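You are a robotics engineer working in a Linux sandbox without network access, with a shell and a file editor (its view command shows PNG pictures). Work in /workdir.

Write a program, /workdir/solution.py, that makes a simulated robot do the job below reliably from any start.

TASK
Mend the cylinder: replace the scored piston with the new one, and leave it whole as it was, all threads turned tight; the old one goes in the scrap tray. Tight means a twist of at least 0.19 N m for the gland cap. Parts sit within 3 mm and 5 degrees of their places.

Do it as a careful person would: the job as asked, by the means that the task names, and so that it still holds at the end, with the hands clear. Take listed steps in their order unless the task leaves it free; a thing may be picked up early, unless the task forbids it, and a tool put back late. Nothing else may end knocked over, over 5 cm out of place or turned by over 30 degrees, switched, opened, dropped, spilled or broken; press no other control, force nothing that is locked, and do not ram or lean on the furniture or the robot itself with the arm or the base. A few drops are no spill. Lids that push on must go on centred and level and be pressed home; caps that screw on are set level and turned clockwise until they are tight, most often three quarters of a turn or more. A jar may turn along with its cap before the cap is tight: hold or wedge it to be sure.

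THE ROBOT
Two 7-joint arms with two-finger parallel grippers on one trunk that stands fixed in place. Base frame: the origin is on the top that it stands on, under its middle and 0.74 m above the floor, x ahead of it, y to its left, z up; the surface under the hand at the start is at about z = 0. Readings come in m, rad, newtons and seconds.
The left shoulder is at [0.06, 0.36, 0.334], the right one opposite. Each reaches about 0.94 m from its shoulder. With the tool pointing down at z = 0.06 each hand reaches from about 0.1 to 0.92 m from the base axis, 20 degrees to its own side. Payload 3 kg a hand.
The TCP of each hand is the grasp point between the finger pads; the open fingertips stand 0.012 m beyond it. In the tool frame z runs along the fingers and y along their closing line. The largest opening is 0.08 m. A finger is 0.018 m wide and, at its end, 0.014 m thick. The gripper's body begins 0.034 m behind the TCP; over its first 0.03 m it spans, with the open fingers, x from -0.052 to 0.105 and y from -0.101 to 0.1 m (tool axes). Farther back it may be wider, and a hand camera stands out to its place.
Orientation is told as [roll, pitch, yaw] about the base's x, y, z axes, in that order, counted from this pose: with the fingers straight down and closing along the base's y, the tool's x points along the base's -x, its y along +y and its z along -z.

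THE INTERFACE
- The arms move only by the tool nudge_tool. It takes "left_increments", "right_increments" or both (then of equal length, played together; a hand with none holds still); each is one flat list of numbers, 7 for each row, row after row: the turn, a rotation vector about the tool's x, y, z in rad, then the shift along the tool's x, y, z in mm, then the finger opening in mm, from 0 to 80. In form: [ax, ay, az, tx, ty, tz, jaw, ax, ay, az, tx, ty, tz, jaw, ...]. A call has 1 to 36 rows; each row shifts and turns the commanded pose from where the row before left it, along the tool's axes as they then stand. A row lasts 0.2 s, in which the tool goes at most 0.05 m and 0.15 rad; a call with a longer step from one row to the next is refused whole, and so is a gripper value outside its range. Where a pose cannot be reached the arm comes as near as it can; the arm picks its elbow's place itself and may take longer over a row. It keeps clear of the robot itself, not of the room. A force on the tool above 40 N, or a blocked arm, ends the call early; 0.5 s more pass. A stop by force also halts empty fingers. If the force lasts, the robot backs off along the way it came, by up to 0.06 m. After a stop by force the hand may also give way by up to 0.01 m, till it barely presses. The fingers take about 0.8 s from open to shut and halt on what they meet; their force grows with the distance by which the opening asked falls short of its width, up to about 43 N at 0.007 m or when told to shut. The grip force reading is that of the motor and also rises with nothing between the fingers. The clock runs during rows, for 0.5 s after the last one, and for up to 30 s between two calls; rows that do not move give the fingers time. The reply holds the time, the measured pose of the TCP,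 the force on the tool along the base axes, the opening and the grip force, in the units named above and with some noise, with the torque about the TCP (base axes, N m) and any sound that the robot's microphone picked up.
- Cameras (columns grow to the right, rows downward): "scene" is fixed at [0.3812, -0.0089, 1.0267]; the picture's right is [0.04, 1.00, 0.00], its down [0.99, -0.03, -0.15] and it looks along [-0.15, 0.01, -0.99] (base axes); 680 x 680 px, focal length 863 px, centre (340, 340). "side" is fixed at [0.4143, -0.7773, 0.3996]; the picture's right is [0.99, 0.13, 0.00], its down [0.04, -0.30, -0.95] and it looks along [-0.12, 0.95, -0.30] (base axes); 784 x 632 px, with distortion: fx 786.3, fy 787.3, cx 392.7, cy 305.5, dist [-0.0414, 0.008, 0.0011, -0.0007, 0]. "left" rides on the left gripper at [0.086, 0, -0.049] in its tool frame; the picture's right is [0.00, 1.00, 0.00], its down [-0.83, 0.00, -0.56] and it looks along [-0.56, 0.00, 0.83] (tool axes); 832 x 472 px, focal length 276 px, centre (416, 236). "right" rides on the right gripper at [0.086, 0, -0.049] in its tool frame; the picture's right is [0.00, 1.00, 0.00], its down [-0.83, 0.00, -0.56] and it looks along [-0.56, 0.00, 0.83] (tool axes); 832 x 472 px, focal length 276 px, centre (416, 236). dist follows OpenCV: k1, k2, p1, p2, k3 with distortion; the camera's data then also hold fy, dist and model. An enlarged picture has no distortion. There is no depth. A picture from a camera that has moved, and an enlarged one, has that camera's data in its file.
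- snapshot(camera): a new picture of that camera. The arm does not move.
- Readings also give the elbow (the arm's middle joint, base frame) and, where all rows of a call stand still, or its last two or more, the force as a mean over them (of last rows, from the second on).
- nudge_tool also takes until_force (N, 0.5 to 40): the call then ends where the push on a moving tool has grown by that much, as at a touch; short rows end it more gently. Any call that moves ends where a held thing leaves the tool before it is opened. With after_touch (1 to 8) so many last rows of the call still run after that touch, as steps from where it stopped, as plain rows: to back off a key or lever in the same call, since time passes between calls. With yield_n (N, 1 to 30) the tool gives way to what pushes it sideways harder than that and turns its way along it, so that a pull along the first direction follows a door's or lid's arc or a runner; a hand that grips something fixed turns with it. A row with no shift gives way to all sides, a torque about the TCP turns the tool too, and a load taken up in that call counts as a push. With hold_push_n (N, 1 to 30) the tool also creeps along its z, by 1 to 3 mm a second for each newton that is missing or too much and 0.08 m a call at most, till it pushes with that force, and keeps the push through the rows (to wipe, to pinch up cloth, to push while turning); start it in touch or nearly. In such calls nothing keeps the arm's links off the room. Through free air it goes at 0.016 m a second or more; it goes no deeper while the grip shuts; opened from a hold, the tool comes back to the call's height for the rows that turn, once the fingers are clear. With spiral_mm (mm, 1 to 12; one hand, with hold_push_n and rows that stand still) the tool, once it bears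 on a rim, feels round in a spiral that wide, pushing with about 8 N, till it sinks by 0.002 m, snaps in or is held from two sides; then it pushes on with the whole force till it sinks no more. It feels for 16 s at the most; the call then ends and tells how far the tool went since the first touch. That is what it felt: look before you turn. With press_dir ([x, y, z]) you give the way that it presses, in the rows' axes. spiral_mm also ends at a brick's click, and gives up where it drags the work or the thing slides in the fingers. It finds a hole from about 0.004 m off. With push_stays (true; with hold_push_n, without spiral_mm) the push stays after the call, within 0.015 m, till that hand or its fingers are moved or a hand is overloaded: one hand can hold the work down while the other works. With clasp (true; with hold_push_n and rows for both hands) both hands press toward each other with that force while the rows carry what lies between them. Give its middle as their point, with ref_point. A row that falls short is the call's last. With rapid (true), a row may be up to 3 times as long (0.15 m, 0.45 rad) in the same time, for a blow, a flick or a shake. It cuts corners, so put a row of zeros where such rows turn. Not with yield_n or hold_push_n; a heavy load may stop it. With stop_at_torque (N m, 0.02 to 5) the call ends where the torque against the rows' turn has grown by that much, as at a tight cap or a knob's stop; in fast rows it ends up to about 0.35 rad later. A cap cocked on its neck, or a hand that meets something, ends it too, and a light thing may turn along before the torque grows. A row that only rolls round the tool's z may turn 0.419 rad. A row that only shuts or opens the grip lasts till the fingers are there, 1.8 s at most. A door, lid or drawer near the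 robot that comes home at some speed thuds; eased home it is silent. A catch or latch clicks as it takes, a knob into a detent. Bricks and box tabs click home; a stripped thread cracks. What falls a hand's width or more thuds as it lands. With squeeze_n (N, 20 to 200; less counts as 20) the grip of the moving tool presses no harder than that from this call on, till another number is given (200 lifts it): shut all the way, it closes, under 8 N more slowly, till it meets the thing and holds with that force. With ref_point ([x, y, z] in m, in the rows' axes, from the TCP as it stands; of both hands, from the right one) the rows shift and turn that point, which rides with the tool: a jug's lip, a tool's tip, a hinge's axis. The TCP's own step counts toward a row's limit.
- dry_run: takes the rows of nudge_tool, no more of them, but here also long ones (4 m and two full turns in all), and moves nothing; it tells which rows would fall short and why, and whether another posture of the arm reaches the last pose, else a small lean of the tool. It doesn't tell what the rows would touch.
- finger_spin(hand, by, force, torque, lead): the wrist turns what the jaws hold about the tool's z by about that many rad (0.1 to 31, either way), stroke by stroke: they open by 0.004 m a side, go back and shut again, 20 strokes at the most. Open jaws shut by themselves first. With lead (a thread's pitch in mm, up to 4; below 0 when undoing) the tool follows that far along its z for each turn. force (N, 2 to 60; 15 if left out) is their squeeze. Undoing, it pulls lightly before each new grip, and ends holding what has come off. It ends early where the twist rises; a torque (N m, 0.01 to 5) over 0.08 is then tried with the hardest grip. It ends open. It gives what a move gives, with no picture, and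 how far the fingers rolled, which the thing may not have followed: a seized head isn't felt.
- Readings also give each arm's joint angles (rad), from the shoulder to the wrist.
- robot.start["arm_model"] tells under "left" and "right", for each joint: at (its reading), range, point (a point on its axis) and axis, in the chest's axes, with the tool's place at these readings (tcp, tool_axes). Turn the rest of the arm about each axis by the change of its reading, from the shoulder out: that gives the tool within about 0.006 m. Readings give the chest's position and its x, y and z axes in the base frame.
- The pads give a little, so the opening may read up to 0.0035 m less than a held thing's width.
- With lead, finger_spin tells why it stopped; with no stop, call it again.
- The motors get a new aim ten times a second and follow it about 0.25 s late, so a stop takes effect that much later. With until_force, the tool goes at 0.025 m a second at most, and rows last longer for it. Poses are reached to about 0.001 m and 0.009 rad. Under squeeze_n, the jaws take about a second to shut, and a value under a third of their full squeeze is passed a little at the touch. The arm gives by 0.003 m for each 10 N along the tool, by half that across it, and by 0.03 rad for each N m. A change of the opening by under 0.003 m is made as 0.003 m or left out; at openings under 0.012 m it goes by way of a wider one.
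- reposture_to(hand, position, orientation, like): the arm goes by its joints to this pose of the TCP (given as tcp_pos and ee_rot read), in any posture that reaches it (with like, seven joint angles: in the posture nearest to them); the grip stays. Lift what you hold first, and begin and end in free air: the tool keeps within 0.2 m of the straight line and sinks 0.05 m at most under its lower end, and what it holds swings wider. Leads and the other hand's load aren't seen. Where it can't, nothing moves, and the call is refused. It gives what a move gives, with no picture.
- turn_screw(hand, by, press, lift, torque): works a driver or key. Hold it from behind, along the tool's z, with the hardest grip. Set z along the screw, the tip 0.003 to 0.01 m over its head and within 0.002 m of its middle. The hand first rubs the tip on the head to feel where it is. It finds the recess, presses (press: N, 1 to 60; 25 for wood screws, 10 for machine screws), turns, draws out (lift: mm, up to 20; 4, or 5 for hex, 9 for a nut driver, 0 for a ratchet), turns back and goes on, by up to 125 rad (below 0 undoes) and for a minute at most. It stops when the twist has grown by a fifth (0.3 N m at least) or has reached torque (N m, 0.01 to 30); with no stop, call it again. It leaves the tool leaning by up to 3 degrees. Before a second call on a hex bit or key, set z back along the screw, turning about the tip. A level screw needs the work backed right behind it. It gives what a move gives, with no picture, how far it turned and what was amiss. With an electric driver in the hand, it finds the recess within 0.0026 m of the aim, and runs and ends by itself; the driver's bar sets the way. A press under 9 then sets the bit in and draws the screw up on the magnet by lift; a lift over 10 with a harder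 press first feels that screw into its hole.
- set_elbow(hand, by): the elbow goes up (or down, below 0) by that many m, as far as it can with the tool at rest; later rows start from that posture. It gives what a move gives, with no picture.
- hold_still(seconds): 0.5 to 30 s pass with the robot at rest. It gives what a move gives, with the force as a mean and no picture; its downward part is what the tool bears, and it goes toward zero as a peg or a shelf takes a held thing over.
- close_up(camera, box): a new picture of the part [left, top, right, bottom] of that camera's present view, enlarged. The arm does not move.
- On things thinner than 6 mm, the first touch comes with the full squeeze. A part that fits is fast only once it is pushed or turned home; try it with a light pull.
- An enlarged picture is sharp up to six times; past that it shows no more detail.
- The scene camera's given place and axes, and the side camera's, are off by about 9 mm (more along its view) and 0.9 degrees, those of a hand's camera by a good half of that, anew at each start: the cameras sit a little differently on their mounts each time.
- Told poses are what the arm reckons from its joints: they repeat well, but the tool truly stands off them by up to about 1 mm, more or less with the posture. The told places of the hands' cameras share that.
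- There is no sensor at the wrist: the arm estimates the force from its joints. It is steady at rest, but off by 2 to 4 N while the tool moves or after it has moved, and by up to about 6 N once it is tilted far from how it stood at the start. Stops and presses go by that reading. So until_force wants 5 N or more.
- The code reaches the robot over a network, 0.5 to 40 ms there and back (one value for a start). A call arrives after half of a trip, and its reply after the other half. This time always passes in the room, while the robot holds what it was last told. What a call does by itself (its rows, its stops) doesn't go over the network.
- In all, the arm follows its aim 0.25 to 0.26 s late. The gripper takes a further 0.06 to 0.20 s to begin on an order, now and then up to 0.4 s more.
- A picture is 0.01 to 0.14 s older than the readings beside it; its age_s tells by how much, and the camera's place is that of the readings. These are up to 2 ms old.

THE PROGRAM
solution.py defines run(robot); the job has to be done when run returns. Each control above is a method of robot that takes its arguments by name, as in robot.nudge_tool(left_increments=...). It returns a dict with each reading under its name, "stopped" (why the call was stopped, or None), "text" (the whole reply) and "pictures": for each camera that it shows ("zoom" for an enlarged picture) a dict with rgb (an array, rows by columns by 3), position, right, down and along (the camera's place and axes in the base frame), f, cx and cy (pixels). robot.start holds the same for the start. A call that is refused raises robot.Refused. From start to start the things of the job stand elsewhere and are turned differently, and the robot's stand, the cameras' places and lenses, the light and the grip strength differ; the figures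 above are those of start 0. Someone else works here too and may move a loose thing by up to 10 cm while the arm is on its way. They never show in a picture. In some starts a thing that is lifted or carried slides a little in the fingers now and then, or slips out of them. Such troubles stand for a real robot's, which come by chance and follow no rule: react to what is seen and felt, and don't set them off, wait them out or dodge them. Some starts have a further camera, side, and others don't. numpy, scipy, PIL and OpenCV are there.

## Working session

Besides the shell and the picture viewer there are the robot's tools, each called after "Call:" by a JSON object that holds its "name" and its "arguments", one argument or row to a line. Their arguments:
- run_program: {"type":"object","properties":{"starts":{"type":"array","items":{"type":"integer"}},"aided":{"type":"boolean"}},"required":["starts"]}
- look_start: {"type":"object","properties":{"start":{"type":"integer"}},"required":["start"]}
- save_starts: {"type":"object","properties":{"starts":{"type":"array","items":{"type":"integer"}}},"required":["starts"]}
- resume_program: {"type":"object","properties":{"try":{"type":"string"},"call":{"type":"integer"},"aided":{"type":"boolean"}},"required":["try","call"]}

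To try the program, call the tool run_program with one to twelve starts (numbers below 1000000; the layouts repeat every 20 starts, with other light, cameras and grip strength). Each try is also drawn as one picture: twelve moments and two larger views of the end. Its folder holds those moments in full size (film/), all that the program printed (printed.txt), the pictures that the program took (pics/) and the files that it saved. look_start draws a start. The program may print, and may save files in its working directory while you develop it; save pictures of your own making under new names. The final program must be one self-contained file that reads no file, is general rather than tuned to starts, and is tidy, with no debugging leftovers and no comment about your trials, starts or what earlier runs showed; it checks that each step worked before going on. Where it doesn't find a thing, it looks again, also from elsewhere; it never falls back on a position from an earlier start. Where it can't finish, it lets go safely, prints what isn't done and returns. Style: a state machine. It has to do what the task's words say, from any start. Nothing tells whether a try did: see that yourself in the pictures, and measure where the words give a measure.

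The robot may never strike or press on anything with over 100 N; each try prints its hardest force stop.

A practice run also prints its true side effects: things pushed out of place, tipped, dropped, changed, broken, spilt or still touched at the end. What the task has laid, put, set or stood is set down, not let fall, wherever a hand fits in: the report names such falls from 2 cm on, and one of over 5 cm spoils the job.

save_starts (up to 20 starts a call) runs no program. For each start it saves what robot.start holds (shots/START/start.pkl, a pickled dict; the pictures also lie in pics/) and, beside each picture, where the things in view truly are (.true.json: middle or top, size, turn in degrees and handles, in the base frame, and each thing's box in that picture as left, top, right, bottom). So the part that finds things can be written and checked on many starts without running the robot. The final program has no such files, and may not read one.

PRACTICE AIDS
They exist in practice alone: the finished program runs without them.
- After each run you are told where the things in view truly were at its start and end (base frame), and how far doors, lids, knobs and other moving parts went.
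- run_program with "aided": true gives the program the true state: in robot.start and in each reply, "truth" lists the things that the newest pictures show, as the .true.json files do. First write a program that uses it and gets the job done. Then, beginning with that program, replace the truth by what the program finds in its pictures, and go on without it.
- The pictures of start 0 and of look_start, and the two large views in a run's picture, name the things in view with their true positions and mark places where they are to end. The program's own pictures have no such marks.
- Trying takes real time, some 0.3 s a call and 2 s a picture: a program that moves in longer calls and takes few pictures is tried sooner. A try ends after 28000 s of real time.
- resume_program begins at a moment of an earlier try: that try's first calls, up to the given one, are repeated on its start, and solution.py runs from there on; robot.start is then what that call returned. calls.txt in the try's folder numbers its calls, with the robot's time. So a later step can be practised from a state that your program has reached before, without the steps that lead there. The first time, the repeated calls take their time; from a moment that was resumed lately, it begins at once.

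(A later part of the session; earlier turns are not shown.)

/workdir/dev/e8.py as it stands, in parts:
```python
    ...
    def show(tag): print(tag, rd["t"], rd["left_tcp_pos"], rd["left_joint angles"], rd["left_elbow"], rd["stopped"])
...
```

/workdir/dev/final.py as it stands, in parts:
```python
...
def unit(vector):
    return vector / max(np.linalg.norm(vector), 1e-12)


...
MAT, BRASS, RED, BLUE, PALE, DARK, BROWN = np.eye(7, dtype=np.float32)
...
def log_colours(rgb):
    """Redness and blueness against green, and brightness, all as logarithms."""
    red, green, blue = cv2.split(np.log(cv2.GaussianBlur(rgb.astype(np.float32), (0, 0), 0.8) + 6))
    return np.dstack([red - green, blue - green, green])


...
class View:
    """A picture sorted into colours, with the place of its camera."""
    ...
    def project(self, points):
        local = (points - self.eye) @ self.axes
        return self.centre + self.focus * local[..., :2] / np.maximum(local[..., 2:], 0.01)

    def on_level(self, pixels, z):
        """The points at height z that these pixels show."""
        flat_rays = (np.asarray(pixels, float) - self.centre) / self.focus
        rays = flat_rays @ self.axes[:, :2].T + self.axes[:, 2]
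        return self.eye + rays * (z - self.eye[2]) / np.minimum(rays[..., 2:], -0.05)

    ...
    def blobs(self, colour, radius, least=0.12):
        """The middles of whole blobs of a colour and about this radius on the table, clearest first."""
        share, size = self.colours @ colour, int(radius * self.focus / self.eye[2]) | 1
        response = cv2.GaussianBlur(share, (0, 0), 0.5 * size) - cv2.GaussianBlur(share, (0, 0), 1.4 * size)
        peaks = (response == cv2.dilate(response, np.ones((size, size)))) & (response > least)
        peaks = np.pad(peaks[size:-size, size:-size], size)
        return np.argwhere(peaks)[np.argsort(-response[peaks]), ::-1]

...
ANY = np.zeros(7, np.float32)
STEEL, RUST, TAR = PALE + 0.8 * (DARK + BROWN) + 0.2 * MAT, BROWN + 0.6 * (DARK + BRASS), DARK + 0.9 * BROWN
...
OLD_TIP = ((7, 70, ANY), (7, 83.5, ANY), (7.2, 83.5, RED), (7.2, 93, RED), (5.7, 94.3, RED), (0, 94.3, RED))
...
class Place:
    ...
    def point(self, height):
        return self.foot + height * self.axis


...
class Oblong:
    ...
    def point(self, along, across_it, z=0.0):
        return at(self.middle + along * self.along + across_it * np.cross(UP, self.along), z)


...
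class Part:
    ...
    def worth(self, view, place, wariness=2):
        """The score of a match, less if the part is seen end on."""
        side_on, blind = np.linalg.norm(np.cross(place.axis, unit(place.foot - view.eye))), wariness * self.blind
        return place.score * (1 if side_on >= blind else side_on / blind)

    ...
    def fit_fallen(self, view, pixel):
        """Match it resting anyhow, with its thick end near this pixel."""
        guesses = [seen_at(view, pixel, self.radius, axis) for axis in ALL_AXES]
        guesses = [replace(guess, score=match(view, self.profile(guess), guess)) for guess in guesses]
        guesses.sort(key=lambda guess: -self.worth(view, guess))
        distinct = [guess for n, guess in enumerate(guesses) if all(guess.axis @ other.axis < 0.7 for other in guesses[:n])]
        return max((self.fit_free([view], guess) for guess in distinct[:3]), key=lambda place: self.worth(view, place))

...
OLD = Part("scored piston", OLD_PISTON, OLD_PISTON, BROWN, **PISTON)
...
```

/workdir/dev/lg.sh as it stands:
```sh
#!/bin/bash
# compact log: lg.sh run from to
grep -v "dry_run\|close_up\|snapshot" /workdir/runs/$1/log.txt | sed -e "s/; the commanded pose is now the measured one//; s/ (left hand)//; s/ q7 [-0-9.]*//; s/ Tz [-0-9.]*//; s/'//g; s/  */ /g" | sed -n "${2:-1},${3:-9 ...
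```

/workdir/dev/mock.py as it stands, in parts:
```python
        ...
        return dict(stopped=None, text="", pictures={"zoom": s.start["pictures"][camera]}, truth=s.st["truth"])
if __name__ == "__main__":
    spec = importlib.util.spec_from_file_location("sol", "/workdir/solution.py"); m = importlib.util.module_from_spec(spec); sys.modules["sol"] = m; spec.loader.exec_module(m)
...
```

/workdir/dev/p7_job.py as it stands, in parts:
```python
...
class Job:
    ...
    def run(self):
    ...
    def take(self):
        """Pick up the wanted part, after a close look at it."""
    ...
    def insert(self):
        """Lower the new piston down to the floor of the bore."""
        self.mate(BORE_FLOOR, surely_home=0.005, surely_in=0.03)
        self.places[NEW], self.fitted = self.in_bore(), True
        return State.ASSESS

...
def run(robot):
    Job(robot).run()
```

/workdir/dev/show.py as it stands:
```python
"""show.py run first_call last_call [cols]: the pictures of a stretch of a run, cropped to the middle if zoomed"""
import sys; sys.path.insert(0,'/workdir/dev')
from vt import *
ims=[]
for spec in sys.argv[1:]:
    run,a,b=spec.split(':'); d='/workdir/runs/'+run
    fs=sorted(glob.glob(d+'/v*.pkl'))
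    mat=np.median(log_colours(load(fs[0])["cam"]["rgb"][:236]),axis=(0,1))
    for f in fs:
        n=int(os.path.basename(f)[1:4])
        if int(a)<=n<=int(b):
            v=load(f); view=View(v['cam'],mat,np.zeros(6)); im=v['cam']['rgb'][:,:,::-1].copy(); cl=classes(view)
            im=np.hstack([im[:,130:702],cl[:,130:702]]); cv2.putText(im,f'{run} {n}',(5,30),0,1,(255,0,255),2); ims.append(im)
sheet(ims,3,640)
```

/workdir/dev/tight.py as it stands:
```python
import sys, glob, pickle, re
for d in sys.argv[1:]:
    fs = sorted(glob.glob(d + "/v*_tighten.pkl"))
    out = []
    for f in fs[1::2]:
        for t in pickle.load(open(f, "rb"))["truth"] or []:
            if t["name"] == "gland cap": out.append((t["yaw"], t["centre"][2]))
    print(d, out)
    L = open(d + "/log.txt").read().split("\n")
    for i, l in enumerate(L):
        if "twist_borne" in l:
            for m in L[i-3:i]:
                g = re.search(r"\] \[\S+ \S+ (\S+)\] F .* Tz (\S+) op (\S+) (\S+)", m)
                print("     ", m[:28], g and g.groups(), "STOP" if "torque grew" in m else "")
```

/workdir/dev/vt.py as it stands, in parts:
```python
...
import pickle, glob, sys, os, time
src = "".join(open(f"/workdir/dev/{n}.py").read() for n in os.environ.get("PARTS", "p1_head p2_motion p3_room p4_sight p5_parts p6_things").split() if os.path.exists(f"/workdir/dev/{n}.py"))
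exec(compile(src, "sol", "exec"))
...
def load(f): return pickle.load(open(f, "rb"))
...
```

```bash
cd /workdir && n=$(dev/lg.sh 017_start2 | grep -n "CHAOS drop scored" | head -1 | cut -d: -f1); dev/lg.sh 017_start2 $((n)) $((n+150)) 200 | grep -v "fit_level new\|fit_level gland\|cap_on_cyl"
```

```text
 CHAOS drop scored piston row 5
51 l t 85.1 [0.3212, 0.1303, 0.2147] [0.004, -0.002, 0.0] F [0.5, 0.9, -0.2] op 0.0 16.8 [heard: thud]
 !!! scored piston world [0.285 0.001 0.183] -> [0.336 0.049 0.02 ] rel [-0. -0. 0.032] -> [-0.014 -0.082 0.194] tilt 87 yaw -172.0
 XXX Trouble(the held thing left the tool (injected))
== recover wanted scored piston cpu 3.4
52 l t 85.8 [0.3212, 0.1303, 0.2147] [0.004, -0.002, 0.0] F [0.5, 0.9, -0.3] op 0.0 16.0 
== assess wanted scored piston cpu 3.4
53 l t 88.7 [0.3, -0.0297, 0.3611] [-0.004, 0.182, -0.002] F [1.3, -0.3, 1.7] op 0.0799 0.1 
 fit_level scored piston foot [0.3315 0.0866 0. ] axis [0. 0. 1.] tilt 0 score 0.25 centre [0.3315 0.0866 0.047 ]
 fit_level scored piston foot [0.3199 0.0054 0. ] axis [0. 0. 1.] tilt 0 score 0.42 centre [0.3199 0.0054 0.047 ]
 fit_level scored piston foot [ 0.2498 -0.0019 0. ] axis [0. 0. 1.] tilt 0 score 0.43 centre [ 0.2498 -0.0019 0.047 ]
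 fit_fallen scored piston foot [0.3266 0.0964 0.0269] axis [ 0.18 -0.98 -0.13] tilt 97 score 0.55 centre [0.3349 0.0505 0.0209]
 fit_fallen scored piston foot [0.3234 0.0269 0.0292] axis [ 0.15 -0.83 -0.53] tilt 122 score 0.30 centre [ 0.3306 -0.0121 0.004 ]
 fit_fallen scored piston foot [0.2472 0.0036 0.0216] axis [-0.12 0.58 -0.81] tilt 144 score 0.30 centre [ 0.2416 0.0306 -0.0165]
63 l t 93.5 [0.3632, -0.2398, 0.3411] [-0.003, 0.452, 0.0] F [0.7, -0.8, 1.4] op 0.0799 0.1 
 fit_level scored piston foot [0.33 0.0819 0. ] axis [0. 0. 1.] tilt 0 score 0.40 centre [0.33 0.0819 0.047 ]
 fit_level scored piston foot [0.2775 0.0494 0. ] axis [0. 0. 1.] tilt 0 score 0.23 centre [0.2775 0.0494 0.047 ]
 fit_level scored piston foot [0.2468 0.0039 0. ] axis [0. 0. 1.] tilt 0 score 0.19 centre [0.2468 0.0039 0.047 ]
 fit_level scored piston foot [0.3295 0.0902 0. ] axis [0. 0. 1.] tilt 0 score 0.41 centre [0.3295 0.0902 0.047 ]
 fit_level scored piston foot [0.2766 0.1879 0. ] axis [0. 0. 1.] tilt 0 score 0.19 centre [0.2766 0.1879 0.047 ]
 fit_fallen scored piston foot [0.3293 0.0782 0.0375] axis [-0.03 -0.09 -1. ] tilt 175 score 0.59 centre [ 0.3278 0.0742 -0.0093]
 fit_jointly scored piston foot [0.3288 0.0973 0.0169] axis [ 0.13 -0.99 0.04] tilt 87 score 0.61 centre [0.3347 0.0507 0.019 ]
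== take wanted scored piston cpu 8.5
 choose cost 2.79 pos [0.3302 0.0864 0.0174] yaw -1.45 pitch -0.18 grip (0.011, 0.036) then None 
72 l t 100.7 [0.3304, 0.0862, 0.0686] [-0.005, -0.182, -1.447] F [0.2, 0.5, 1.6] op 0.0799 0.0 
 fit_level scored piston foot [0.3302 0.0947 0.0169] axis [ 0.14 -0.99 0.04] tilt 87 score 0.75 centre [0.3367 0.0481 0.019 ]
75 l t 101.9 [0.3314, 0.0838, 0.0689] [-0.005, -0.181, -1.438] F [0.7, -0.3, 1.5] op 0.0799 0.1 
 fit_level scored piston foot [0.3295 0.0944 0.0169] axis [ 0.14 -0.99 0.04] tilt 87 score 0.75 centre [0.3361 0.0479 0.019 ]
78 l t 103.1 [0.3305, 0.083, 0.0687] [-0.005, -0.181, -1.429] F [0.2, -0.4, 0.7] op 0.0799 0.0 
79 l t 104.2 [0.3306, 0.0831, 0.0687] [-0.005, -0.181, -1.429] F [0.2, -0.4, 0.8] op 0.0521 0.1 
80 l {until_force: 7.0} t 108.4 [0.3308, 0.083, 0.0224] [-0.005, -0.181, -1.429] F [1.6, 1.4, 2.5] op 0.0521 0.0 stopped in row 18: TOUCH 
 XXX Trouble(the fingers met something on their way to the scored piston)
== recover wanted scored piston cpu 9.1
81 l t 109.1 [0.3308, 0.0829, 0.0224] [-0.005, -0.181, -1.429] F [1.7, 1.0, 1.6] op 0.0521 0.1 
82 l t 111.3 [0.3306, 0.0835, 0.1485] [-0.003, -0.181, -1.429] F [0.6, 0.3, 0.8] op 0.0521 0.0 
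== assess wanted scored piston cpu 9.1
83 l t 115.4 [0.2984, -0.0304, 0.3598] [0.002, 0.178, 0.002] F [1.2, 0.6, -0.6] op 0.0799 0.0 
 fit_level scored piston foot [0.3321 0.0872 0. ] axis [0. 0. 1.] tilt 0 score 0.25 centre [0.3321 0.0872 0.047 ]
 fit_level scored piston foot [0.3153 0.0206 0. ] axis [0. 0. 1.] tilt 0 score 0.19 centre [0.3153 0.0206 0.047 ]
 fit_fallen scored piston foot [0.3282 0.0972 0.0208] axis [ 0.15 -0.99 -0.04] tilt 92 score 0.58 centre [0.3353 0.0507 0.0192]
 fit_fallen scored piston foot [0.3106 0.0238 0.0199] axis [ 0.4 -0.7 -0.59] tilt 126 score 0.30 centre [ 0.3292 -0.0092 -0.0078]
92 l t 119.2 [0.383, -0.1679, 0.3396] [0.002, 0.445, 0.002] F [0.7, -0.4, 0.0] op 0.0799 0.1 
 fit_level scored piston foot [0.3301 0.0905 0. ] axis [0. 0. 1.] tilt 0 score 0.42 centre [0.3301 0.0905 0.047 ]
 fit_level scored piston foot [0.273 0.036 0. ] axis [0. 0. 1.] tilt 0 score 0.24 centre [0.273 0.036 0.047]
 fit_level scored piston foot [0.3237 0.0104 0. ] axis [0. 0. 1.] tilt 0 score 0.19 centre [0.3237 0.0104 0.047 ]
 fit_fallen scored piston foot [0.3292 0.1021 0.009 ] axis [ 0.13 -0.99 -0.01] tilt 90 score 0.68 centre [0.3353 0.0555 0.0087]
 fit_jointly scored piston foot [0.3294 0.0974 0.0169] axis [ 0.13 -0.99 0.05] tilt 87 score 0.63 centre [0.3353 0.0509 0.0191]
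== take wanted scored piston cpu 13.4
 choose cost 3.27 pos [0.3308 0.0865 0.0175] yaw -1.45 pitch -0.18 grip (0.011, 0.036) then None 
99 l t 126.2 [0.3312, 0.0865, 0.0691] [0.005, -0.182, -1.447] F [1.4, -0.2, 0.9] op 0.0799 0.1 
 fit_level scored piston foot [0.3302 0.0945 0.0169] axis [ 0.14 -0.99 0.05] tilt 87 score 0.75 centre [0.3366 0.048 0.0191]
102 l t 127.4 [0.3321, 0.0837, 0.0693] [0.005, -0.181, -1.438] F [0.9, 0.0, 1.4] op 0.0799 0.1 
 fit_level scored piston foot [0.3296 0.0943 0.0169] axis [ 0.15 -0.99 0.05] tilt 87 score 0.75 centre [0.3365 0.0479 0.0191]
105 l t 128.6 [0.3316, 0.0835, 0.0692] [0.0, -0.182, -1.421] F [1.0, -0.2, 0.2] op 0.0799 0.1 
106 l t 129.8 [0.3316, 0.0835, 0.0692] [0.0, -0.182, -1.421] F [0.9, -0.2, 0.2] op 0.0521 0.0 
107 l {until_force: 7.0} t 134.0 [0.3314, 0.0835, 0.0225] [-0.002, -0.182, -1.422] F [0.5, 0.5, 1.7] op 0.0521 0.1 stopped in row 18: TOUCH 
 XXX Trouble(the fingers met something on their way to the scored piston)
== recover wanted scored piston cpu 13.9
108 l t 134.7 [0.3314, 0.0835, 0.0226] [-0.002, -0.182, -1.422] F [0.6, 0.3, 1.1] op 0.0521 0.1 
109 l t 136.7 [0.3313, 0.0835, 0.1485] [0.0, -0.182, -1.422] F [0.3, -0.1, 0.2] op 0.0521 0.0 
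== assess wanted scored piston cpu 13.9
110 l t 140.8 [0.2996, -0.0306, 0.3602] [-0.002, 0.178, 0.002] F [1.5, -0.6, 0.1] op 0.0799 0.0 
 fit_level scored piston foot [0.3321 0.0874 0. ] axis [0. 0. 1.] tilt 0 score 0.25 centre [0.3321 0.0874 0.047 ]
 fit_level scored piston foot [ 0.2498 -0.0016 0. ] axis [0. 0. 1.] tilt 0 score 0.42 centre [ 0.2498 -0.0016 0.047 ]
 fit_level scored piston foot [0.3155 0.0202 0. ] axis [0. 0. 1.] tilt 0 score 0.19 centre [0.3155 0.0202 0.047 ]
 fit_fallen scored piston foot [0.3294 0.0972 0.0203] axis [ 0.14 -0.99 -0.04] tilt 92 score 0.59 centre [0.3359 0.0507 0.0182]
 fit_fallen scored piston foot [ 0.2485 -0.0122 0.0239] axis [-0.17 0.9 -0.41] tilt 114 score 0.28 centre [0.2407 0.0301 0.0048]
 fit_fallen scored piston foot [0.3086 0.0139 0.0213] axis [ 0.49 0.12 -0.86] tilt 150 score 0.37 centre [ 0.3317 0.0193 -0.0193]
120 l t 145.4 [0.32, -0.2078, 0.3385] [0.007, 0.447, -0.002] F [0.7, 0.4, 1.2] op 0.0799 0.1 
 fit_level scored piston foot [ 0.33 0.0893 -0. ] axis [0. 0. 1.] tilt 0 score 0.40 centre [0.33 0.0893 0.047 ]
 fit_level scored piston foot [0.2864 0.0444 0. ] axis [0. 0. 1.] tilt 0 score 0.24 centre [0.2864 0.0444 0.047 ]
 fit_level scored piston foot [0.3331 0.024 0. ] axis [0. 0. 1.] tilt 0 score 0.17 centre [0.3331 0.024 0.047 ]
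 fit_level scored piston foot [ 0.2431 -0.0022 0. ] axis [0. 0. 1.] tilt 0 score 0.20 centre [ 0.2431 -0.0022 0.047 ]
 fit_level scored piston foot [0.2634 0.1855 0. ] axis [0. 0. 1.] tilt 0 score 0.19 centre [0.2634 0.1855 0.047 ]
 fit_fallen scored piston foot [0.3274 0.0805 0.0373] axis [ 0.09 -0.19 -0.98] tilt 168 score 0.57 centre [ 0.3318 0.0717 -0.0087]
 fit_jointly scored piston foot [0.329 0.0974 0.0169] axis [ 0.12 -0.99 0.06] tilt 87 score 0.64 centre [0.3348 0.0508 0.0195]
== take wanted scored piston cpu 18.9
 choose cost 3.75 pos [0.3303 0.0865 0.0175] yaw -1.45 pitch -0.18 grip (0.011, 0.036) then None 
129 l t 152.6 [0.3305, 0.0862, 0.0693] [0.0, -0.181, -1.451] F [0.8, -0.8, 1.9] op 0.0799 0.0 
 fit_level scored piston foot [0.3299 0.0956 0.0169] axis [ 0.14 -0.99 0.06] tilt 87 score 0.73 centre [0.3368 0.0492 0.0195]
132 l t 153.8 [0.3315, 0.0846, 0.0695] [0.0, -0.181, -1.428] F [0.5, 0.3, 0.7] op 0.0799 0.1 
 fit_level scored piston foot [0.3297 0.0953 0.0169] axis [ 0.15 -0.99 0.06] tilt 87 score 0.74 centre [0.3368 0.0489 0.0195]
135 l t 155.1 [0.3315, 0.0847, 0.0695] [0.0, -0.182, -1.419] F [1.0, 0.5, 0.2] op 0.0799 0.2 
136 l t 156.3 [0.3314, 0.0847, 0.0694] [0.0, -0.182, -1.419] F [1.0, 0.5, 0.3] op 0.0521 0.1 
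137 l {until_force: 7.0} t 160.5 [0.3314, 0.0838, 0.0224] [-0.002, -0.183, -1.419] F [0.7, -0.3, 1.4] op 0.0521 0.1 stopped in row 18: TOUCH 
 XXX Trouble(the fingers met something on their way to the scored piston)
== recover wanted scored piston cpu 19.7
138 l t 161.3 [0.3314, 0.0838, 0.0224] [-0.002, -0.183, -1.419] F [0.6, -0.3, 2.0] op 0.0521 0.0 
139 l t 163.6 [0.331, 0.0835, 0.1488] [0.0, -0.182, -1.419] F [0.4, -0.5, 1.2] op 0.0521 0.1 
== assess wanted scored piston cpu 19.7
140 l t 167.7 [0.2993, -0.0312, 0.3594] [0.003, 0.178, -0.002] F [1.8, -0.8, -0.4] op 0.0799 0.0 
 fit_level scored piston foot [0.3322 0.0873 0. ] axis [0. 0. 1.] tilt 0 score 0.25 centre [0.3322 0.0873 0.047 ]
 fit_level scored piston foot [0.3192 0.0029 0. ] axis [0. 0. 1.] tilt 0 score 0.43 centre [0.3192 0.0029 0.047 ]
 fit_level scored piston foot [ 0.2499 -0.0017 0. ] axis [0. 0. 1.] tilt 0 score 0.43 centre [ 0.2499 -0.0017 0.047 ]
 fit_fallen scored piston foot [0.3282 0.0967 0.0228] axis [ 0.1 -0.99 0.11] tilt 84 score 0.57 centre [0.3331 0.0502 0.0278]
 fit_fallen scored piston foot [0.304 0.0252 0.0452] axis [ 0.4 -0.58 -0.71] tilt 135 score 0.30 centre [ 0.3227 -0.002 0.0117]
 fit_fallen scored piston foot [ 0.2673 0.0666 -0.0571] axis [-0.11 0.18 -0.98] tilt 168 score 0.60 centre [ 0.2623 0.075 -0.103 ]
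150 l t 173.7 [0.3938, -0.2218, 0.3389] [0.0, 0.443, -0.004] F [1.2, 0.9, -0.3] op 0.0799 0.0 
 fit_level scored piston foot [0.3297 0.0897 0. ] axis [0. 0. 1.] tilt 0 score 0.42 centre [0.3297 0.0897 0.047 ]
 fit_level scored piston foot [0.2711 0.0459 0. ] axis [0. 0. 1.] tilt 0 score 0.23 centre [0.2711 0.0459 0.047 ]
 fit_level scored piston foot [0.3299 0.0826 0. ] axis [0. 0. 1.] tilt 0 score 0.41 centre [0.3299 0.0826 0.047 ]
 fit_level scored piston foot [0.2491 0.0053 0. ] axis [0. 0. 1.] tilt 0 score 0.17 centre [0.2491 0.0053 0.047 ]
 fit_fallen scored piston foot [0.3316 0.1126 0.0026] axis [ 0.09 -0.99 -0.13] tilt 97 score 0.56 centre [ 0.3359 0.0662 -0.0035]
 fit_jointly scored piston foot [0.3291 0.0971 0.0169] axis [ 0.12 -0.99 0.04] tilt 88 score 0.62 centre [0.335 0.0505 0.019 ]
== take wanted scored piston cpu 27.0
 choose cost 4.28 pos [0.3305 0.0862 0.0174] yaw -1.45 pitch -0.18 grip (0.011, 0.036) then None 
158 l t 181.9 [0.3301, 0.0873, 0.0696] [0.004, -0.18, -1.445] F [0.4, -1.1, 2.3] op 0.0799 0.0 
 fit_level scored piston foot [0.3296 0.0943 0.0169] axis [ 0.14 -0.99 0.04] tilt 88 score 0.74 centre [0.3363 0.0478 0.019 ]
161 l t 183.2 [0.3314, 0.0836, 0.0697] [0.004, -0.18, -1.428] F [0.8, 0.0, 1.4] op 0.0799 0.1 
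 fit_level scored piston foot [0.3297 0.0946 0.0169] axis [ 0.14 -0.99 0.04] tilt 88 score 0.75 centre [0.3365 0.0481 0.019 ]
164 l t 184.4 [0.3314, 0.0836, 0.0697] [0.004, -0.18, -1.428] F [0.9, 0.1, 1.5] op 0.0799 0.1 
165 l t 185.4 [0.3314, 0.0836, 0.0697] [0.004, -0.18, -1.428] F [0.9, 0.1, 1.5] op 0.0521 0.0 
166 l {until_force: 7.0} t 189.5 [0.3307, 0.0838, 0.0228] [0.002, -0.18, -1.428] F [1.5, 1.1, 0.2] op 0.0521 0.1 stopped in row 18: TOUCH 
 XXX Trouble(the fingers met something on their way to the scored piston)
== recover wanted scored piston cpu 27.7
167 l t 190.3 [0.3308, 0.0839, 0.0228] [0.004, -0.18, -1.428] F [1.7, 1.3, 0.8] op 0.0521 0.4 
168 l t 192.2 [0.3314, 0.0837, 0.1483] [0.004, -0.18, -1.428] F [2.4, 0.1, 1.4] op 0.0521 0.0 
== assess wanted scored piston cpu 27.7
169 l t 196.3 [0.3015, -0.0304, 0.3602] [0.004, 0.187, -0.002] F [1.5, -0.7, 0.0] op 0.0799 0.0 
 fit_level scored piston foot [0.3322 0.0878 0. ] axis [0. 0. 1.] tilt 0 score 0.25 centre [0.3322 0.0878 0.047 ]
 fit_level scored piston foot [0.3192 0.0012 0. ] axis [0. 0. 1.] tilt 0 score 0.44 centre [0.3192 0.0012 0.047 ]
 fit_level scored piston foot [ 0.2474 -0.0003 0. ] axis [0. 0. 1.] tilt 0 score 0.41 centre [ 0.2474 -0.0003 0.047 ]
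 fit_fallen scored piston foot [0.3289 0.0973 0.0185] axis [ 0.15 -0.99 -0.04] tilt 92 score 0.60 centre [0.3361 0.0509 0.0166]
 fit_fallen scored piston foot [0.3084 0.0278 0.0446] axis [ 0.34 -0.68 -0.65] tilt 131 score 0.31 centre [ 0.3244 -0.0039 0.0139]
 fit_fallen scored piston foot [ 0.2349 -0.0026 0.0117] axis [ 0.86 0.38 -0.34] tilt 110 score 0.28 centre [ 0.2752 0.0154 -0.0044]
179 l t 201.7 [0.3512, -0.1626, 0.3395] [0.004, 0.449, -0.002] F [1.4, -0.1, -0.3] op 0.0799 0.2 
 fit_level scored piston foot [0.3307 0.0894 0. ] axis [0. 0. 1.] tilt 0 score 0.41 centre [0.3307 0.0894 0.047 ]
 fit_level scored piston foot [0.3343 0.0231 0. ] axis [0. 0. 1.] tilt 0 score 0.18 centre [0.3343 0.0231 0.047 ]
 fit_level scored piston foot [0.2751 0.0429 0. ] axis [0. 0. 1.] tilt 0 score 0.23 centre [0.2751 0.0429 0.047 ]
 fit_level scored piston foot [0.2468 0.0039 0. ] axis [0. 0. 1.] tilt 0 score 0.18 centre [0.2468 0.0039 0.047 ]
 fit_fallen scored piston foot [0.3296 0.1025 0.0089] axis [ 0.13 -0.99 -0.01] tilt 90 score 0.67 centre [0.336 0.0559 0.0085]
 fit_jointly scored piston foot [0.3292 0.0974 0.0169] axis [ 0.12 -0.99 0.05] tilt 87 score 0.63 centre [0.335 0.0508 0.0194]
== take wanted scored piston cpu 34.4
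 choose cost 4.75 pos [0.3305 0.0865 0.0175] yaw -1.45 pitch -0.18 grip (0.011, 0.036) then None 
187 l t 209.5 [0.3295, 0.0864, 0.0687] [-0.002, -0.178, -1.443] F [1.1, -0.2, 0.8] op 0.0799 0.0 
 fit_level scored piston foot [0.3297 0.0947 0.0169] axis [ 0.14 -0.99 0.05] tilt 87 score 0.74 centre [0.3363 0.0483 0.0194]
```

```bash
cd /workdir && n=$(dev/lg.sh 017_start13 | grep -n "CHAOS drop scored" | head -1 | cut -d: -f1); dev/lg.sh 017_start13 $((n)) $((n+330)) 180 | grep -v "fit_level new\|fit_level gland\|cap_on_cyl\|== rec\|== ass" | grep "jointly\|choose\|XXX\|!!!\|== \|fit_level scored.*tilt [1-9]" | head -70; python3 dev/tight.py runs/017_start{13,10,15,1,5}
```

```text
 !!! scored piston world [ 0.335 -0.05 0.073] -> [0.391 0.025 0.019] rel [ 0.001 -0. 0.033] -> [-0.056 0.074 0.196] tilt 89 yaw 145.0
 !!! scrap tray world [0.37 0.17 0.018] -> [0.37 0.18 0.018] rel [-0.035 0.219 0.088] -> [-0.035 0.229 0.198] tilt 0 yaw -89.0
 XXX Trouble(the held thing left the tool (injected))
 fit_jointly scored piston foot [0.4191 0.0641 0.0171] axis [-0.59 -0.81 0.06] tilt 86 score 0.62 centre [0.3916 0.0262 0.0202]
== take wanted scored piston cpu 12.5
 XXX Trouble(the hand has no way to get there with the scored piston)
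 fit_jointly scored piston foot [0.4212 0.0655 0.0171] axis [-0.58 -0.81 0.05] tilt 87 score 0.63 centre [0.394 0.0272 0.0194]
== take wanted scored piston cpu 17.2
 choose cost 4.82 pos [0.4148 0.0565 0.0386] yaw -0.62 pitch -0.18 grip (0.011, 0.022) then None 
 fit_level scored piston foot [0.4203 0.0632 0.0171] axis [-0.61 -0.79 0.05] tilt 87 score 0.41 centre [0.3916 0.026 0.0194]
 XXX Trouble(the scored piston is not where it was)
 fit_jointly scored piston foot [0.4208 0.0651 0.017 ] axis [-0.58 -0.81 0.03] tilt 88 score 0.68 centre [0.3935 0.0269 0.0184]
== take wanted scored piston cpu 22.2
 choose cost 5.35 pos [0.4144 0.0562 0.0384] yaw -0.62 pitch -0.18 grip (0.011, 0.022) then None 
 fit_level scored piston foot [0.4192 0.065 0.017 ] axis [-0.59 -0.81 0.03] tilt 88 score 0.42 centre [0.3916 0.027 0.0184]
 XXX Trouble(the scored piston is not where it was)
 fit_jointly scored piston foot [0.4186 0.0641 0.0169] axis [-0.58 -0.81 0. ] tilt 90 score 0.55 centre [0.3912 0.026 0.017 ]
== take wanted scored piston cpu 32.5
 XXX Trouble(the hand has no way to get there with the scored piston)
 fit_jointly scored piston foot [0.4214 0.0652 0.0171] axis [-0.58 -0.81 0.04] tilt 88 score 0.67 centre [0.394 0.0271 0.0189]
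== take wanted scored piston cpu 39.3
 choose cost 5.83 pos [0.4149 0.0563 0.0385] yaw -0.62 pitch -0.18 grip (0.011, 0.022) then None 
 fit_level scored piston foot [0.4202 0.0637 0.0171] axis [-0.6 -0.8 0.04] tilt 88 score 0.40 centre [0.392 0.0262 0.0189]
 XXX Trouble(the scored piston is not where it was)
 fit_jointly scored piston foot [0.421 0.065 0.0171] axis [-0.58 -0.81 0.05] tilt 87 score 0.67 centre [0.3936 0.0269 0.0192]
== take wanted scored piston cpu 45.6
 choose cost 6.04 pos [0.4145 0.0561 0.0386] yaw -3.76 pitch 0.60 grip (0.011, 0.022) then None 
 fit_level scored piston foot [0.4189 0.0645 0.0171] axis [-0.54 -0.84 0.05] tilt 87 score 0.48 centre [0.3934 0.025 0.0192]
 XXX Trouble(the scored piston is not where it was)
 fit_jointly scored piston foot [0.4185 0.0646 0.0171] axis [-0.58 -0.81 0.06] tilt 87 score 0.54 centre [0.3911 0.0265 0.0198]
== take wanted scored piston cpu 55.4
 XXX Trouble(the hand has no way to get there with the scored piston)
 fit_jointly scored piston foot [0.4199 0.0636 0.0171] axis [-0.57 -0.82 0.07] tilt 86 score 0.55 centre [0.3933 0.025 0.0202]
== take wanted scored piston cpu 62.4
 XXX Trouble(the hand has no way to get there with the scored piston)
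 fit_jointly scored piston foot [0.4181 0.0645 0.017 ] axis [-0.58 -0.81 0.03] tilt 88 score 0.52 centre [0.3908 0.0263 0.0185]
== take wanted scored piston cpu 68.3
 XXX Trouble(the hand has no way to get there with the scored piston)
 fit_jointly scored piston foot [0.4215 0.0655 0.0171] axis [-0.58 -0.81 0.05] tilt 87 score 0.66 centre [0.3942 0.0273 0.0197]
== take wanted scored piston cpu 75.0
 choose cost 6.31 pos [0.4151 0.0566 0.0387] yaw -0.62 pitch -0.18 grip (0.011, 0.022) then None 
 fit_level scored piston foot [0.4201 0.062 0.0171] axis [-0.62 -0.78 0.05] tilt 87 score 0.41 centre [0.3908 0.0254 0.0197]
 XXX Trouble(the scored piston is not where it was)
 fit_jointly scored piston foot [0.4209 0.0645 0.0171] axis [-0.59 -0.81 0.05] tilt 87 score 0.67 centre [0.3933 0.0265 0.0193]
== take wanted scored piston cpu 80.6
 choose cost 6.56 pos [0.4144 0.0556 0.0386] yaw -3.77 pitch 0.60 grip (0.011, 0.022) then None 
 fit_level scored piston foot [0.4195 0.0641 0.0171] axis [-0.58 -0.81 0.05] tilt 87 score 0.51 centre [0.3922 0.0259 0.0193]
== scrap wanted scored piston cpu 81.1
 choose cost 10.02 pos [0.3987 0.2109 0.0388] yaw -3.53 pitch 0.00 grip (0.011, 0.022) then None 
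 !!! scored piston world [0.373 0.182 0.022] -> [0.375 0.179 0.017] rel [-0.013 0.037 0.017] -> [-0.01 0.038 0.13 ] tilt 98 yaw 170.0
== take wanted new piston cpu 81.8
 choose cost 0.00 pos [ 0.2301 -0.201 0.08 ] yaw 0.00 pitch 0.00 grip (0.08, 0.014) then None 
== insert wanted new piston cpu 82.3
 choose cost 0.06 pos [ 0.336 -0.0493 0.106 ] yaw 0.00 pitch 0.00 grip (0.08, 0.014) then None 
 !!! new piston world [ 0.23 -0.201 0.183] -> [ 0.285 -0.207 0.014] rel [0.003 0. 0.032] -> [ 0.023 -0.116 0.2 ] tilt 99 yaw -167.0
 XXX Trouble(the held thing left the tool (injected))
runs/017_start13 [(-86.0, 0.092), (-87.0, 0.087)]
      462 l  {'stop_at_torque': 0. ('2.166', '0.02', '0.0539', '22.5') 
      463 l   t 501.8 [0.335, -0.0 ('1.88', '0.0', '0.0539', '22.8') 
      464 l   t 503.9 [0.335, -0.0 ('1.876', '-0.07', '0.0649', '0.1') 
      467 l  {'stop_at_torque': 0. ('-2.215', '-0.23', '0.0543', '22.5') STOP
      468 l   t 518.8 [0.3346, -0. ('-2.478', '0.25', '0.0535', '20.5') 
      469 l   t 520.3 [0.3346, -0. ('-2.487', '-0.04', '0.0645', '0.1') 
      472 l  {'stop_at_torque': 0. ('0.981', '-0.06', '0.0541', '24.5') STOP
      473 l   t 527.6 [0.3365, -0. ('0.717', '0.35', '0.0539', '22.6') 
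      474 l   t 529.1 [0.3354, -0. ('0.704', '0.02', '0.0649', '0.0') 
      477 l  {'stop_at_torque': 0. ('0.977', '-0.14', '0.0541', '23.7') STOP
      478 l   t 534.8 [0.3366, -0. ('0.719', '0.39', '0.0539', '23.4') 
      479 l   t 536.8 [0.3367, -0. ('0.721', '0.1', '0.0649', '0.1') 
      482 l  {'stop_at_torque': 0. ('0.979', '-0.19', '0.0541', '23.8') STOP
      483 l   t 542.4 [0.3368, -0. ('0.721', '0.5', '0.0539', '23.8') 
      484 l   t 544.0 [0.336, -0.0 ('0.712', '0.08', '0.0649', '0.1') 
runs/017_start10 [(-10.0, 0.092), (-11.0, 0.087)]
      325 l  {'stop_at_torque': 0. ('-2.716', '0.22', '0.0536', '24.2') STOP
      326 l   t 406.9 [0.335, -0.0 ('-3.0', '0.18', '0.0536', '24.4') 
      327 l   t 408.4 [0.335, -0.0 ('-3.0', '0.19', '0.0647', '0.1') 
      334 l  {'stop_at_torque': 0. ('3.135', '-0.06', '0.0536', '24.8') STOP
      335 l   t 430.9 [0.3348, -0. ('2.88', '0.6', '0.0542', '26.7') 
      336 l   t 432.5 [0.3348, -0. ('2.862', '0.06', '0.0653', '0.0') 
runs/017_start15 [(64.0, 0.092), (63.0, 0.087)]
      214 l  {'stop_at_torque': 0. ('-0.396', '0.03', '0.054', '23.7') STOP
      215 l   t 333.0 [0.3356, -0. ('-0.672', '0.03', '0.054', '23.4') 
      216 l   t 334.5 [0.3356, -0. ('-0.672', '0.03', '0.065', '0.2') 
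      223 l  {'stop_at_torque': 0. ('-1.389', '-0.17', '0.0543', '23.6') STOP
      224 l   t 353.0 [0.3353, -0. ('-1.642', '0.41', '0.0543', '23.4') 
      225 l   t 354.5 [0.3353, -0. ('-1.66', '-0.1', '0.0654', '0.0') 
runs/017_start1 [(-25.0, 0.092), (-27.0, 0.087)]
      226 l  {'stop_at_torque': 0. ('-2.677', '0.02', '0.0536', '24.2') STOP
      227 l   t 274.6 [0.3348, -0. ('-2.946', '0.13', '0.0536', '24.7') 
      228 l   t 276.4 [0.3348, -0. ('-2.949', '0.01', '0.0648', '0.1') 
      231 l  {'stop_at_torque': 0. ('0.901', '-0.03', '0.0533', '24.5') STOP
      232 l   t 283.8 [0.3353, -0. ('0.637', '0.71', '0.0544', '26.8') 
      233 l   t 285.4 [0.3353, -0. ('0.62', '0.09', '0.0651', '0.1') 
runs/017_start5 [(-34.0, 0.092), (-35.0, 0.087)]
      155 l  {'stop_at_torque': 0. ('-1.67', '0.0', '0.0542', '23.8') STOP
      156 l   t 238.5 [0.2346, -0. ('-1.942', '-0.08', '0.0542', '24.3') 
      157 l   t 240.0 [0.2346, -0. ('-1.942', '-0.11', '0.0651', '0.0') 
      160 l  {'stop_at_torque': 0. ('-0.6', '-0.25', '0.0544', '24.0') STOP
      161 l   t 249.0 [0.2349, -0. ('-0.855', '0.25', '0.0538', '22.2') 
      162 l   t 250.5 [0.2349, -0. ('-0.873', '-0.23', '0.0647', '0.0') 
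```

```bash
cd /workdir && ls runs/017_start13/v*take.pkl | head -12 | tr '\n' ' '; python3 - <<'EOF'
import glob,os,subprocess
fs=[int(os.path.basename(f)[1:4]) for f in sorted(glob.glob('/workdir/runs/017_start13/v*take.pkl'))]
sel=[fs[0],fs[1],fs[7],fs[11]]
f2=[int(os.path.basename(f)[1:4]) for f in sorted(glob.glob('/workdir/runs/017_start2/v*take.pkl'))]
f3=[int(os.path.basename(f)[1:4]) for f in sorted(glob.glob('/workdir/runs/017_start3/v*take.pkl'))]
f4=[int(os.path.basename(f)[1:4]) for f in sorted(glob.glob('/workdir/runs/017_start7/v*take.pkl'))]
f5=[int(os.path.basename(f)[1:4]) for f in sorted(glob.glob('/workdir/runs/017_start0/v*take.pkl'))]
f6=[int(os.path.basename(f)[1:4]) for f in sorted(glob.glob('/workdir/runs/017_start15/v*take.pkl'))]
subprocess.run(['python3','dev/show.py']+[f'017_start13:{n}:{n}' for n in sel]+[f'017_start{k}:{f[1]}:{f[1]}' for k,f in ((2,f2),(3,f3),(7,f4),(0,f5),(15,f6))])
EOF
grep -h "fit_level scored.*tilt [1-9]" runs/017_*/log.txt | awk '{for(i=1;i<=NF;i++) if($i=="score") printf "%s ", $(i+1)}'
```

```text
runs/017_start13/v105_take.pkl runs/017_start13/v106_take.pkl runs/017_start13/v127_take.pkl runs/017_start13/v128_take.pkl runs/017_start13/v179_take.pkl runs/017_start13/v180_take.pkl runs/017_start13/v200_take.pkl runs/017_start13/v201_take.pkl runs/017_start13/v290_take.pkl runs/017_start13/v291_take.pkl runs/017_start13/v311_take.pkl runs/017_start13/v312_take.pkl 0.81 0.76 0.41 0.42 0.40 0.48 0.41 0.51 0.66 0.68 0.75 0.75 0.75 0.75 0.73 0.74 0.74 0.75 0.74 0.74 0.54 0.73 0.72 0.71 0.80 0.79 0.75 0.73 0.55 0.80 0.80 
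```

View /workdir/pics/m.png

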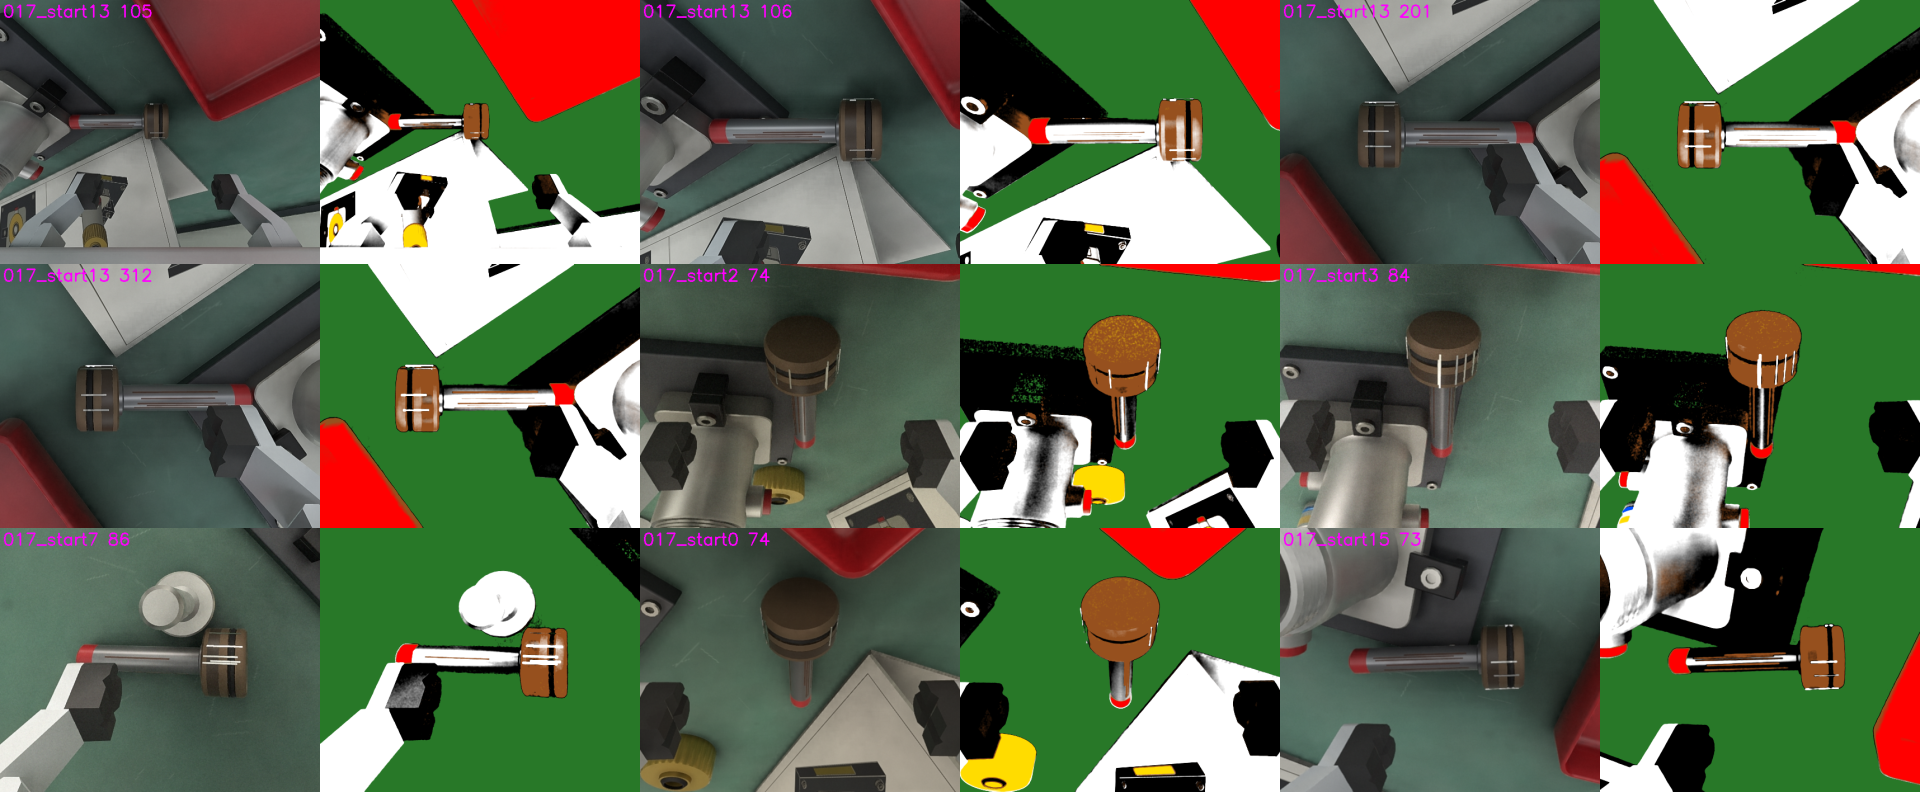

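```bash
cd /workdir && cat > /tmp/oldbench.py <<'EOF'
import sys; sys.path.insert(0,'/workdir/dev')
from vt import *
from multiprocessing import Pool
def prof(rust, rod): return ((0, 0, ANY), (18, 0, rust), (18, 22, rust), (9, 22, rust), (7, 24, rod), (7, 83.5, rod)) + OLD_TIP[2:]
VAR = dict(now=prof(RUST, TAR), a=prof(RUST, 0.95*(DARK+PALE+BROWN)), b=prof(BROWN+0.6*BRASS+0.4*DARK, 0.95*(DARK+PALE+BROWN)), c=prof(BROWN+0.6*BRASS+0.45*DARK+0.3*PALE, 0.95*(DARK+BROWN)+0.7*PALE))
def work(d):
    fs=sorted(glob.glob(d+'/v*.pkl')); mat=np.median(log_colours(load(fs[0])["cam"]["rgb"][:236]),axis=(0,1))
    out=[]; snap=None; seen=set(); old=None
    for f in fs:
        v=load(f)
        for t in v['truth'] or []:
            if t['name']=='scored piston' and 'centre' in t: old=t
        if v['cam']['f']<300: snap=View(v['cam'],mat,np.zeros(6)); spots=None; continue
        if v['tag'] not in('assess','take') or old is None or old['tilt']<10: continue
        c=np.array(old['centre']); view=View(v['cam'],mat,np.zeros(6))
        if v['tag']=='take':
            if np.abs(view.project(c)-[416,236]).max()>120: continue
            cands=[view.on_level(np.argwhere(cv2.GaussianBlur(view.colours@BROWN,(0,0),20)==cv2.GaussianBlur(view.colours@BROWN,(0,0),20).max())[0][::-1],0.018)]
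        else:
            if spots is None: spots=snap.on_level(snap.blobs(BROWN,0.018),0.018)
            cands=[s for s in spots if np.abs(view.project(s)-[416,236]).max()<12]
        for s in cands[:1]:
            key=(tuple(np.round(c,2)),tuple(np.round(v['pos'],1)),tuple(np.round(s/0.02)))
            if key in seen: continue
            seen.add(key); row=[]
            for k,p in VAR.items():
                part=replace(OLD,upright=p,tilted=p); pl=part.fit_fallen(view,view.project(s))
                sight=unit(c-view.eye); miss=np.linalg.norm(np.cross(pl.point(0.047)-c,sight))
                row.append((round(part.worth(view,pl),2),bool(miss<0.015)))
            out.append((d[-11:],os.path.basename(f),row))
    return out
if __name__=='__main__':
    with Pool(2) as p: res=sum(p.map(work,sorted(glob.glob('/workdir/runs/017_start*'))),[])
    for i,k in enumerate(VAR):
        for tag in ('assess','take'):
            print(k,tag,'true',sorted(r[2][i][0] for r in res if r[2][i][1] and tag in r[1]))
            print(k,tag,'false',sorted(r[2][i][0] for r in res if not r[2][i][1] and tag in r[1])[-14:])
EOF
time python3 /tmp/oldbench.py 2>&1 | sed 's/np.float64(//g; s/)//g'
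```

```text
now assess true [0.21, 0.31, 0.43, 0.45, 0.45, 0.48, 0.49, 0.49, 0.49, 0.49, 0.56, 0.56, 0.56, 0.58, 0.58, 0.59, 0.64, 0.64, 0.66, 0.68, 0.68, 0.69, 0.69, 0.7, 0.75, 0.77, 0.79, 0.8, 0.81, 0.82]
now assess false [0.48, 0.49, 0.49, 0.49, 0.5, 0.5, 0.52, 0.54, 0.55, 0.55, 0.57, 0.58, 0.61, 0.64]
now take true [0.39, 0.41, 0.44, 0.54, 0.59, 0.6, 0.65, 0.69, 0.7, 0.71, 0.84]
now take false [0.43, 0.49]
a assess true [0.26, 0.5, 0.51, 0.63, 0.65, 0.69, 0.72, 0.72, 0.75, 0.78, 0.8, 0.81, 0.81, 0.81, 0.81, 0.82, 0.83, 0.83, 0.84, 0.84, 0.84, 0.84, 0.85, 0.86, 0.86, 0.86, 0.86, 0.89, 0.89, 0.89, 0.9, 0.9]
a assess false [0.65, 0.66, 0.66, 0.66, 0.66, 0.67, 0.68, 0.68, 0.7, 0.7, 0.71, 0.72, 0.73, 0.74]
a take true [0.7, 0.71, 0.74, 0.75, 0.76, 0.77, 0.78, 0.82, 0.83, 0.84, 0.84, 0.87, 0.91]
a take false []
b assess true [0.24, 0.5, 0.67, 0.72, 0.72, 0.73, 0.74, 0.78, 0.79, 0.79, 0.79, 0.8, 0.8, 0.8, 0.8, 0.81, 0.81, 0.82, 0.83, 0.83, 0.83, 0.84, 0.84, 0.85, 0.85, 0.85, 0.86, 0.87, 0.88, 0.88, 0.89, 0.89]
b assess false [0.57, 0.58, 0.58, 0.58, 0.58, 0.58, 0.59, 0.6, 0.61, 0.61, 0.63, 0.66, 0.67, 0.68]
b take true [0.64, 0.69, 0.7, 0.73, 0.74, 0.76, 0.76, 0.78, 0.81, 0.83, 0.86, 0.87, 0.91]
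b take false []
c assess true [0.5, 0.67, 0.7, 0.72, 0.74, 0.77, 0.77, 0.77, 0.78, 0.78, 0.79, 0.79, 0.79, 0.8, 0.8, 0.8, 0.8, 0.81, 0.81, 0.82, 0.83, 0.84, 0.85, 0.85, 0.85, 0.85, 0.86, 0.88, 0.88, 0.89]
c assess false [0.58, 0.59, 0.6, 0.6, 0.6, 0.6, 0.61, 0.64, 0.64, 0.65, 0.65, 0.66, 0.66, 0.68]
c take true [0.67, 0.71, 0.73, 0.74, 0.75, 0.76, 0.77, 0.77, 0.78, 0.8, 0.82, 0.86]
c take false [0.51]
real	3m35.169s
user	6m10.671s
sys	0m0.875s
```

```bash
cd /workdir && for p in "new piston" "gland cap" "scored piston"; do echo "$p: " $(grep -h "fit_jointly $p" runs/01[57]_*/log.txt | awk '{for(i=1;i<=NF;i++) if($i=="score") print $(i+1)}' | sort -n | tr '\n' ' '); done; echo; for p in "new piston" "gland cap"; do echo "$p take-level: " $(for f in runs/01[457]_*/log.txt; do awk -v p="fit_level $p" '/^== /{t=$2} index($0,p)&&t=="take"{for(i=1;i<=NF;i++) if($i=="score") print $(i+1)}' $f; done | sort -n | tr '\n' ' '); done
```

```text
new piston:  0.45 0.45 0.61 0.78 0.78 0.78 0.79 0.80 0.80 0.80 0.80 0.80 0.81 0.81 0.81 0.81 0.82 0.82 0.83 0.83 0.84 0.84
gland cap:  0.80 0.83 0.86 0.89 0.90 0.91 0.91 0.91 0.91 0.92 0.92 0.92 0.92 0.94
scored piston:  0.00 0.00 0.00 0.00 0.00 0.00 0.00 0.00 0.00 0.00 0.00 0.01 0.01 0.01 0.01 0.01 0.01 0.01 0.04 0.15 0.22 0.22 0.25 0.25 0.26 0.42 0.43 0.43 0.43 0.43 0.44 0.44 0.44 0.44 0.44 0.45 0.45 0.45 0.45 0.45 0.45 0.45 0.46 0.46 0.46 0.46 0.46 0.47 0.47 0.47 0.47 0.47 0.47 0.49 0.49 0.50 0.51 0.52 0.52 0.52 0.52 0.52 0.52 0.52 0.52 0.53 0.53 0.53 0.53 0.53 0.53 0.53 0.54 0.54 0.54 0.54 0.54 0.55 0.55 0.55 0.56 0.57 0.57 0.58 0.58 0.60 0.61 0.61 0.62 0.62 0.63 0.63 0.63 0.64 0.65 0.66 0.66 0.67 0.67 0.67 0.68 0.68 0.69 0.69 0.70 0.74 0.77 0.78 0.79 0.81

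new piston take-level:  0.65 0.66 0.66 0.66 0.66 0.66 0.66 0.66 0.67 0.67 0.67 0.67 0.68 0.68 0.72 0.72 0.72 0.72 0.72 0.72 0.72 0.73 0.74 0.74 0.74 0.74 0.74 0.74 0.75 0.75 0.76 0.76 0.76 0.76 0.77 0.77 0.77 0.77 0.77 0.77 0.77 0.78 0.78 0.78 0.78 0.78 0.78 0.78 0.78 0.78 0.79 0.79 0.79 0.79 0.80 0.80 0.80 0.80 0.80 0.80 0.80 0.80 0.80 0.80 0.80 0.80 0.81 0.81 0.81 0.81 0.81 0.82 0.82 0.82 0.82 0.82 0.82 0.82 0.82 0.82 0.82 0.82 0.82 0.83 0.84 0.84 0.84 0.85 0.86 0.87
gland cap take-level:  0.03 0.03 0.03 0.74 0.78 0.80 0.84 0.84 0.84 0.85 0.86 0.86 0.86 0.86 0.88 0.89 0.89 0.90 0.92 0.93 0.93 0.93 0.94 0.94 0.94 0.94 0.94 0.94 0.94 0.94 0.94 0.94 0.94 0.94 0.94 0.94 0.94 0.94 0.94 0.94 0.94 0.94 0.94 0.94 0.94 0.94 0.94 0.94 0.94 0.94 0.94 0.94 0.95 0.95 0.95 0.95 0.95 0.95 0.95 0.95 0.95 0.95 0.95 0.95 0.95 0.95 0.95 0.95 0.95 0.95 0.96
```

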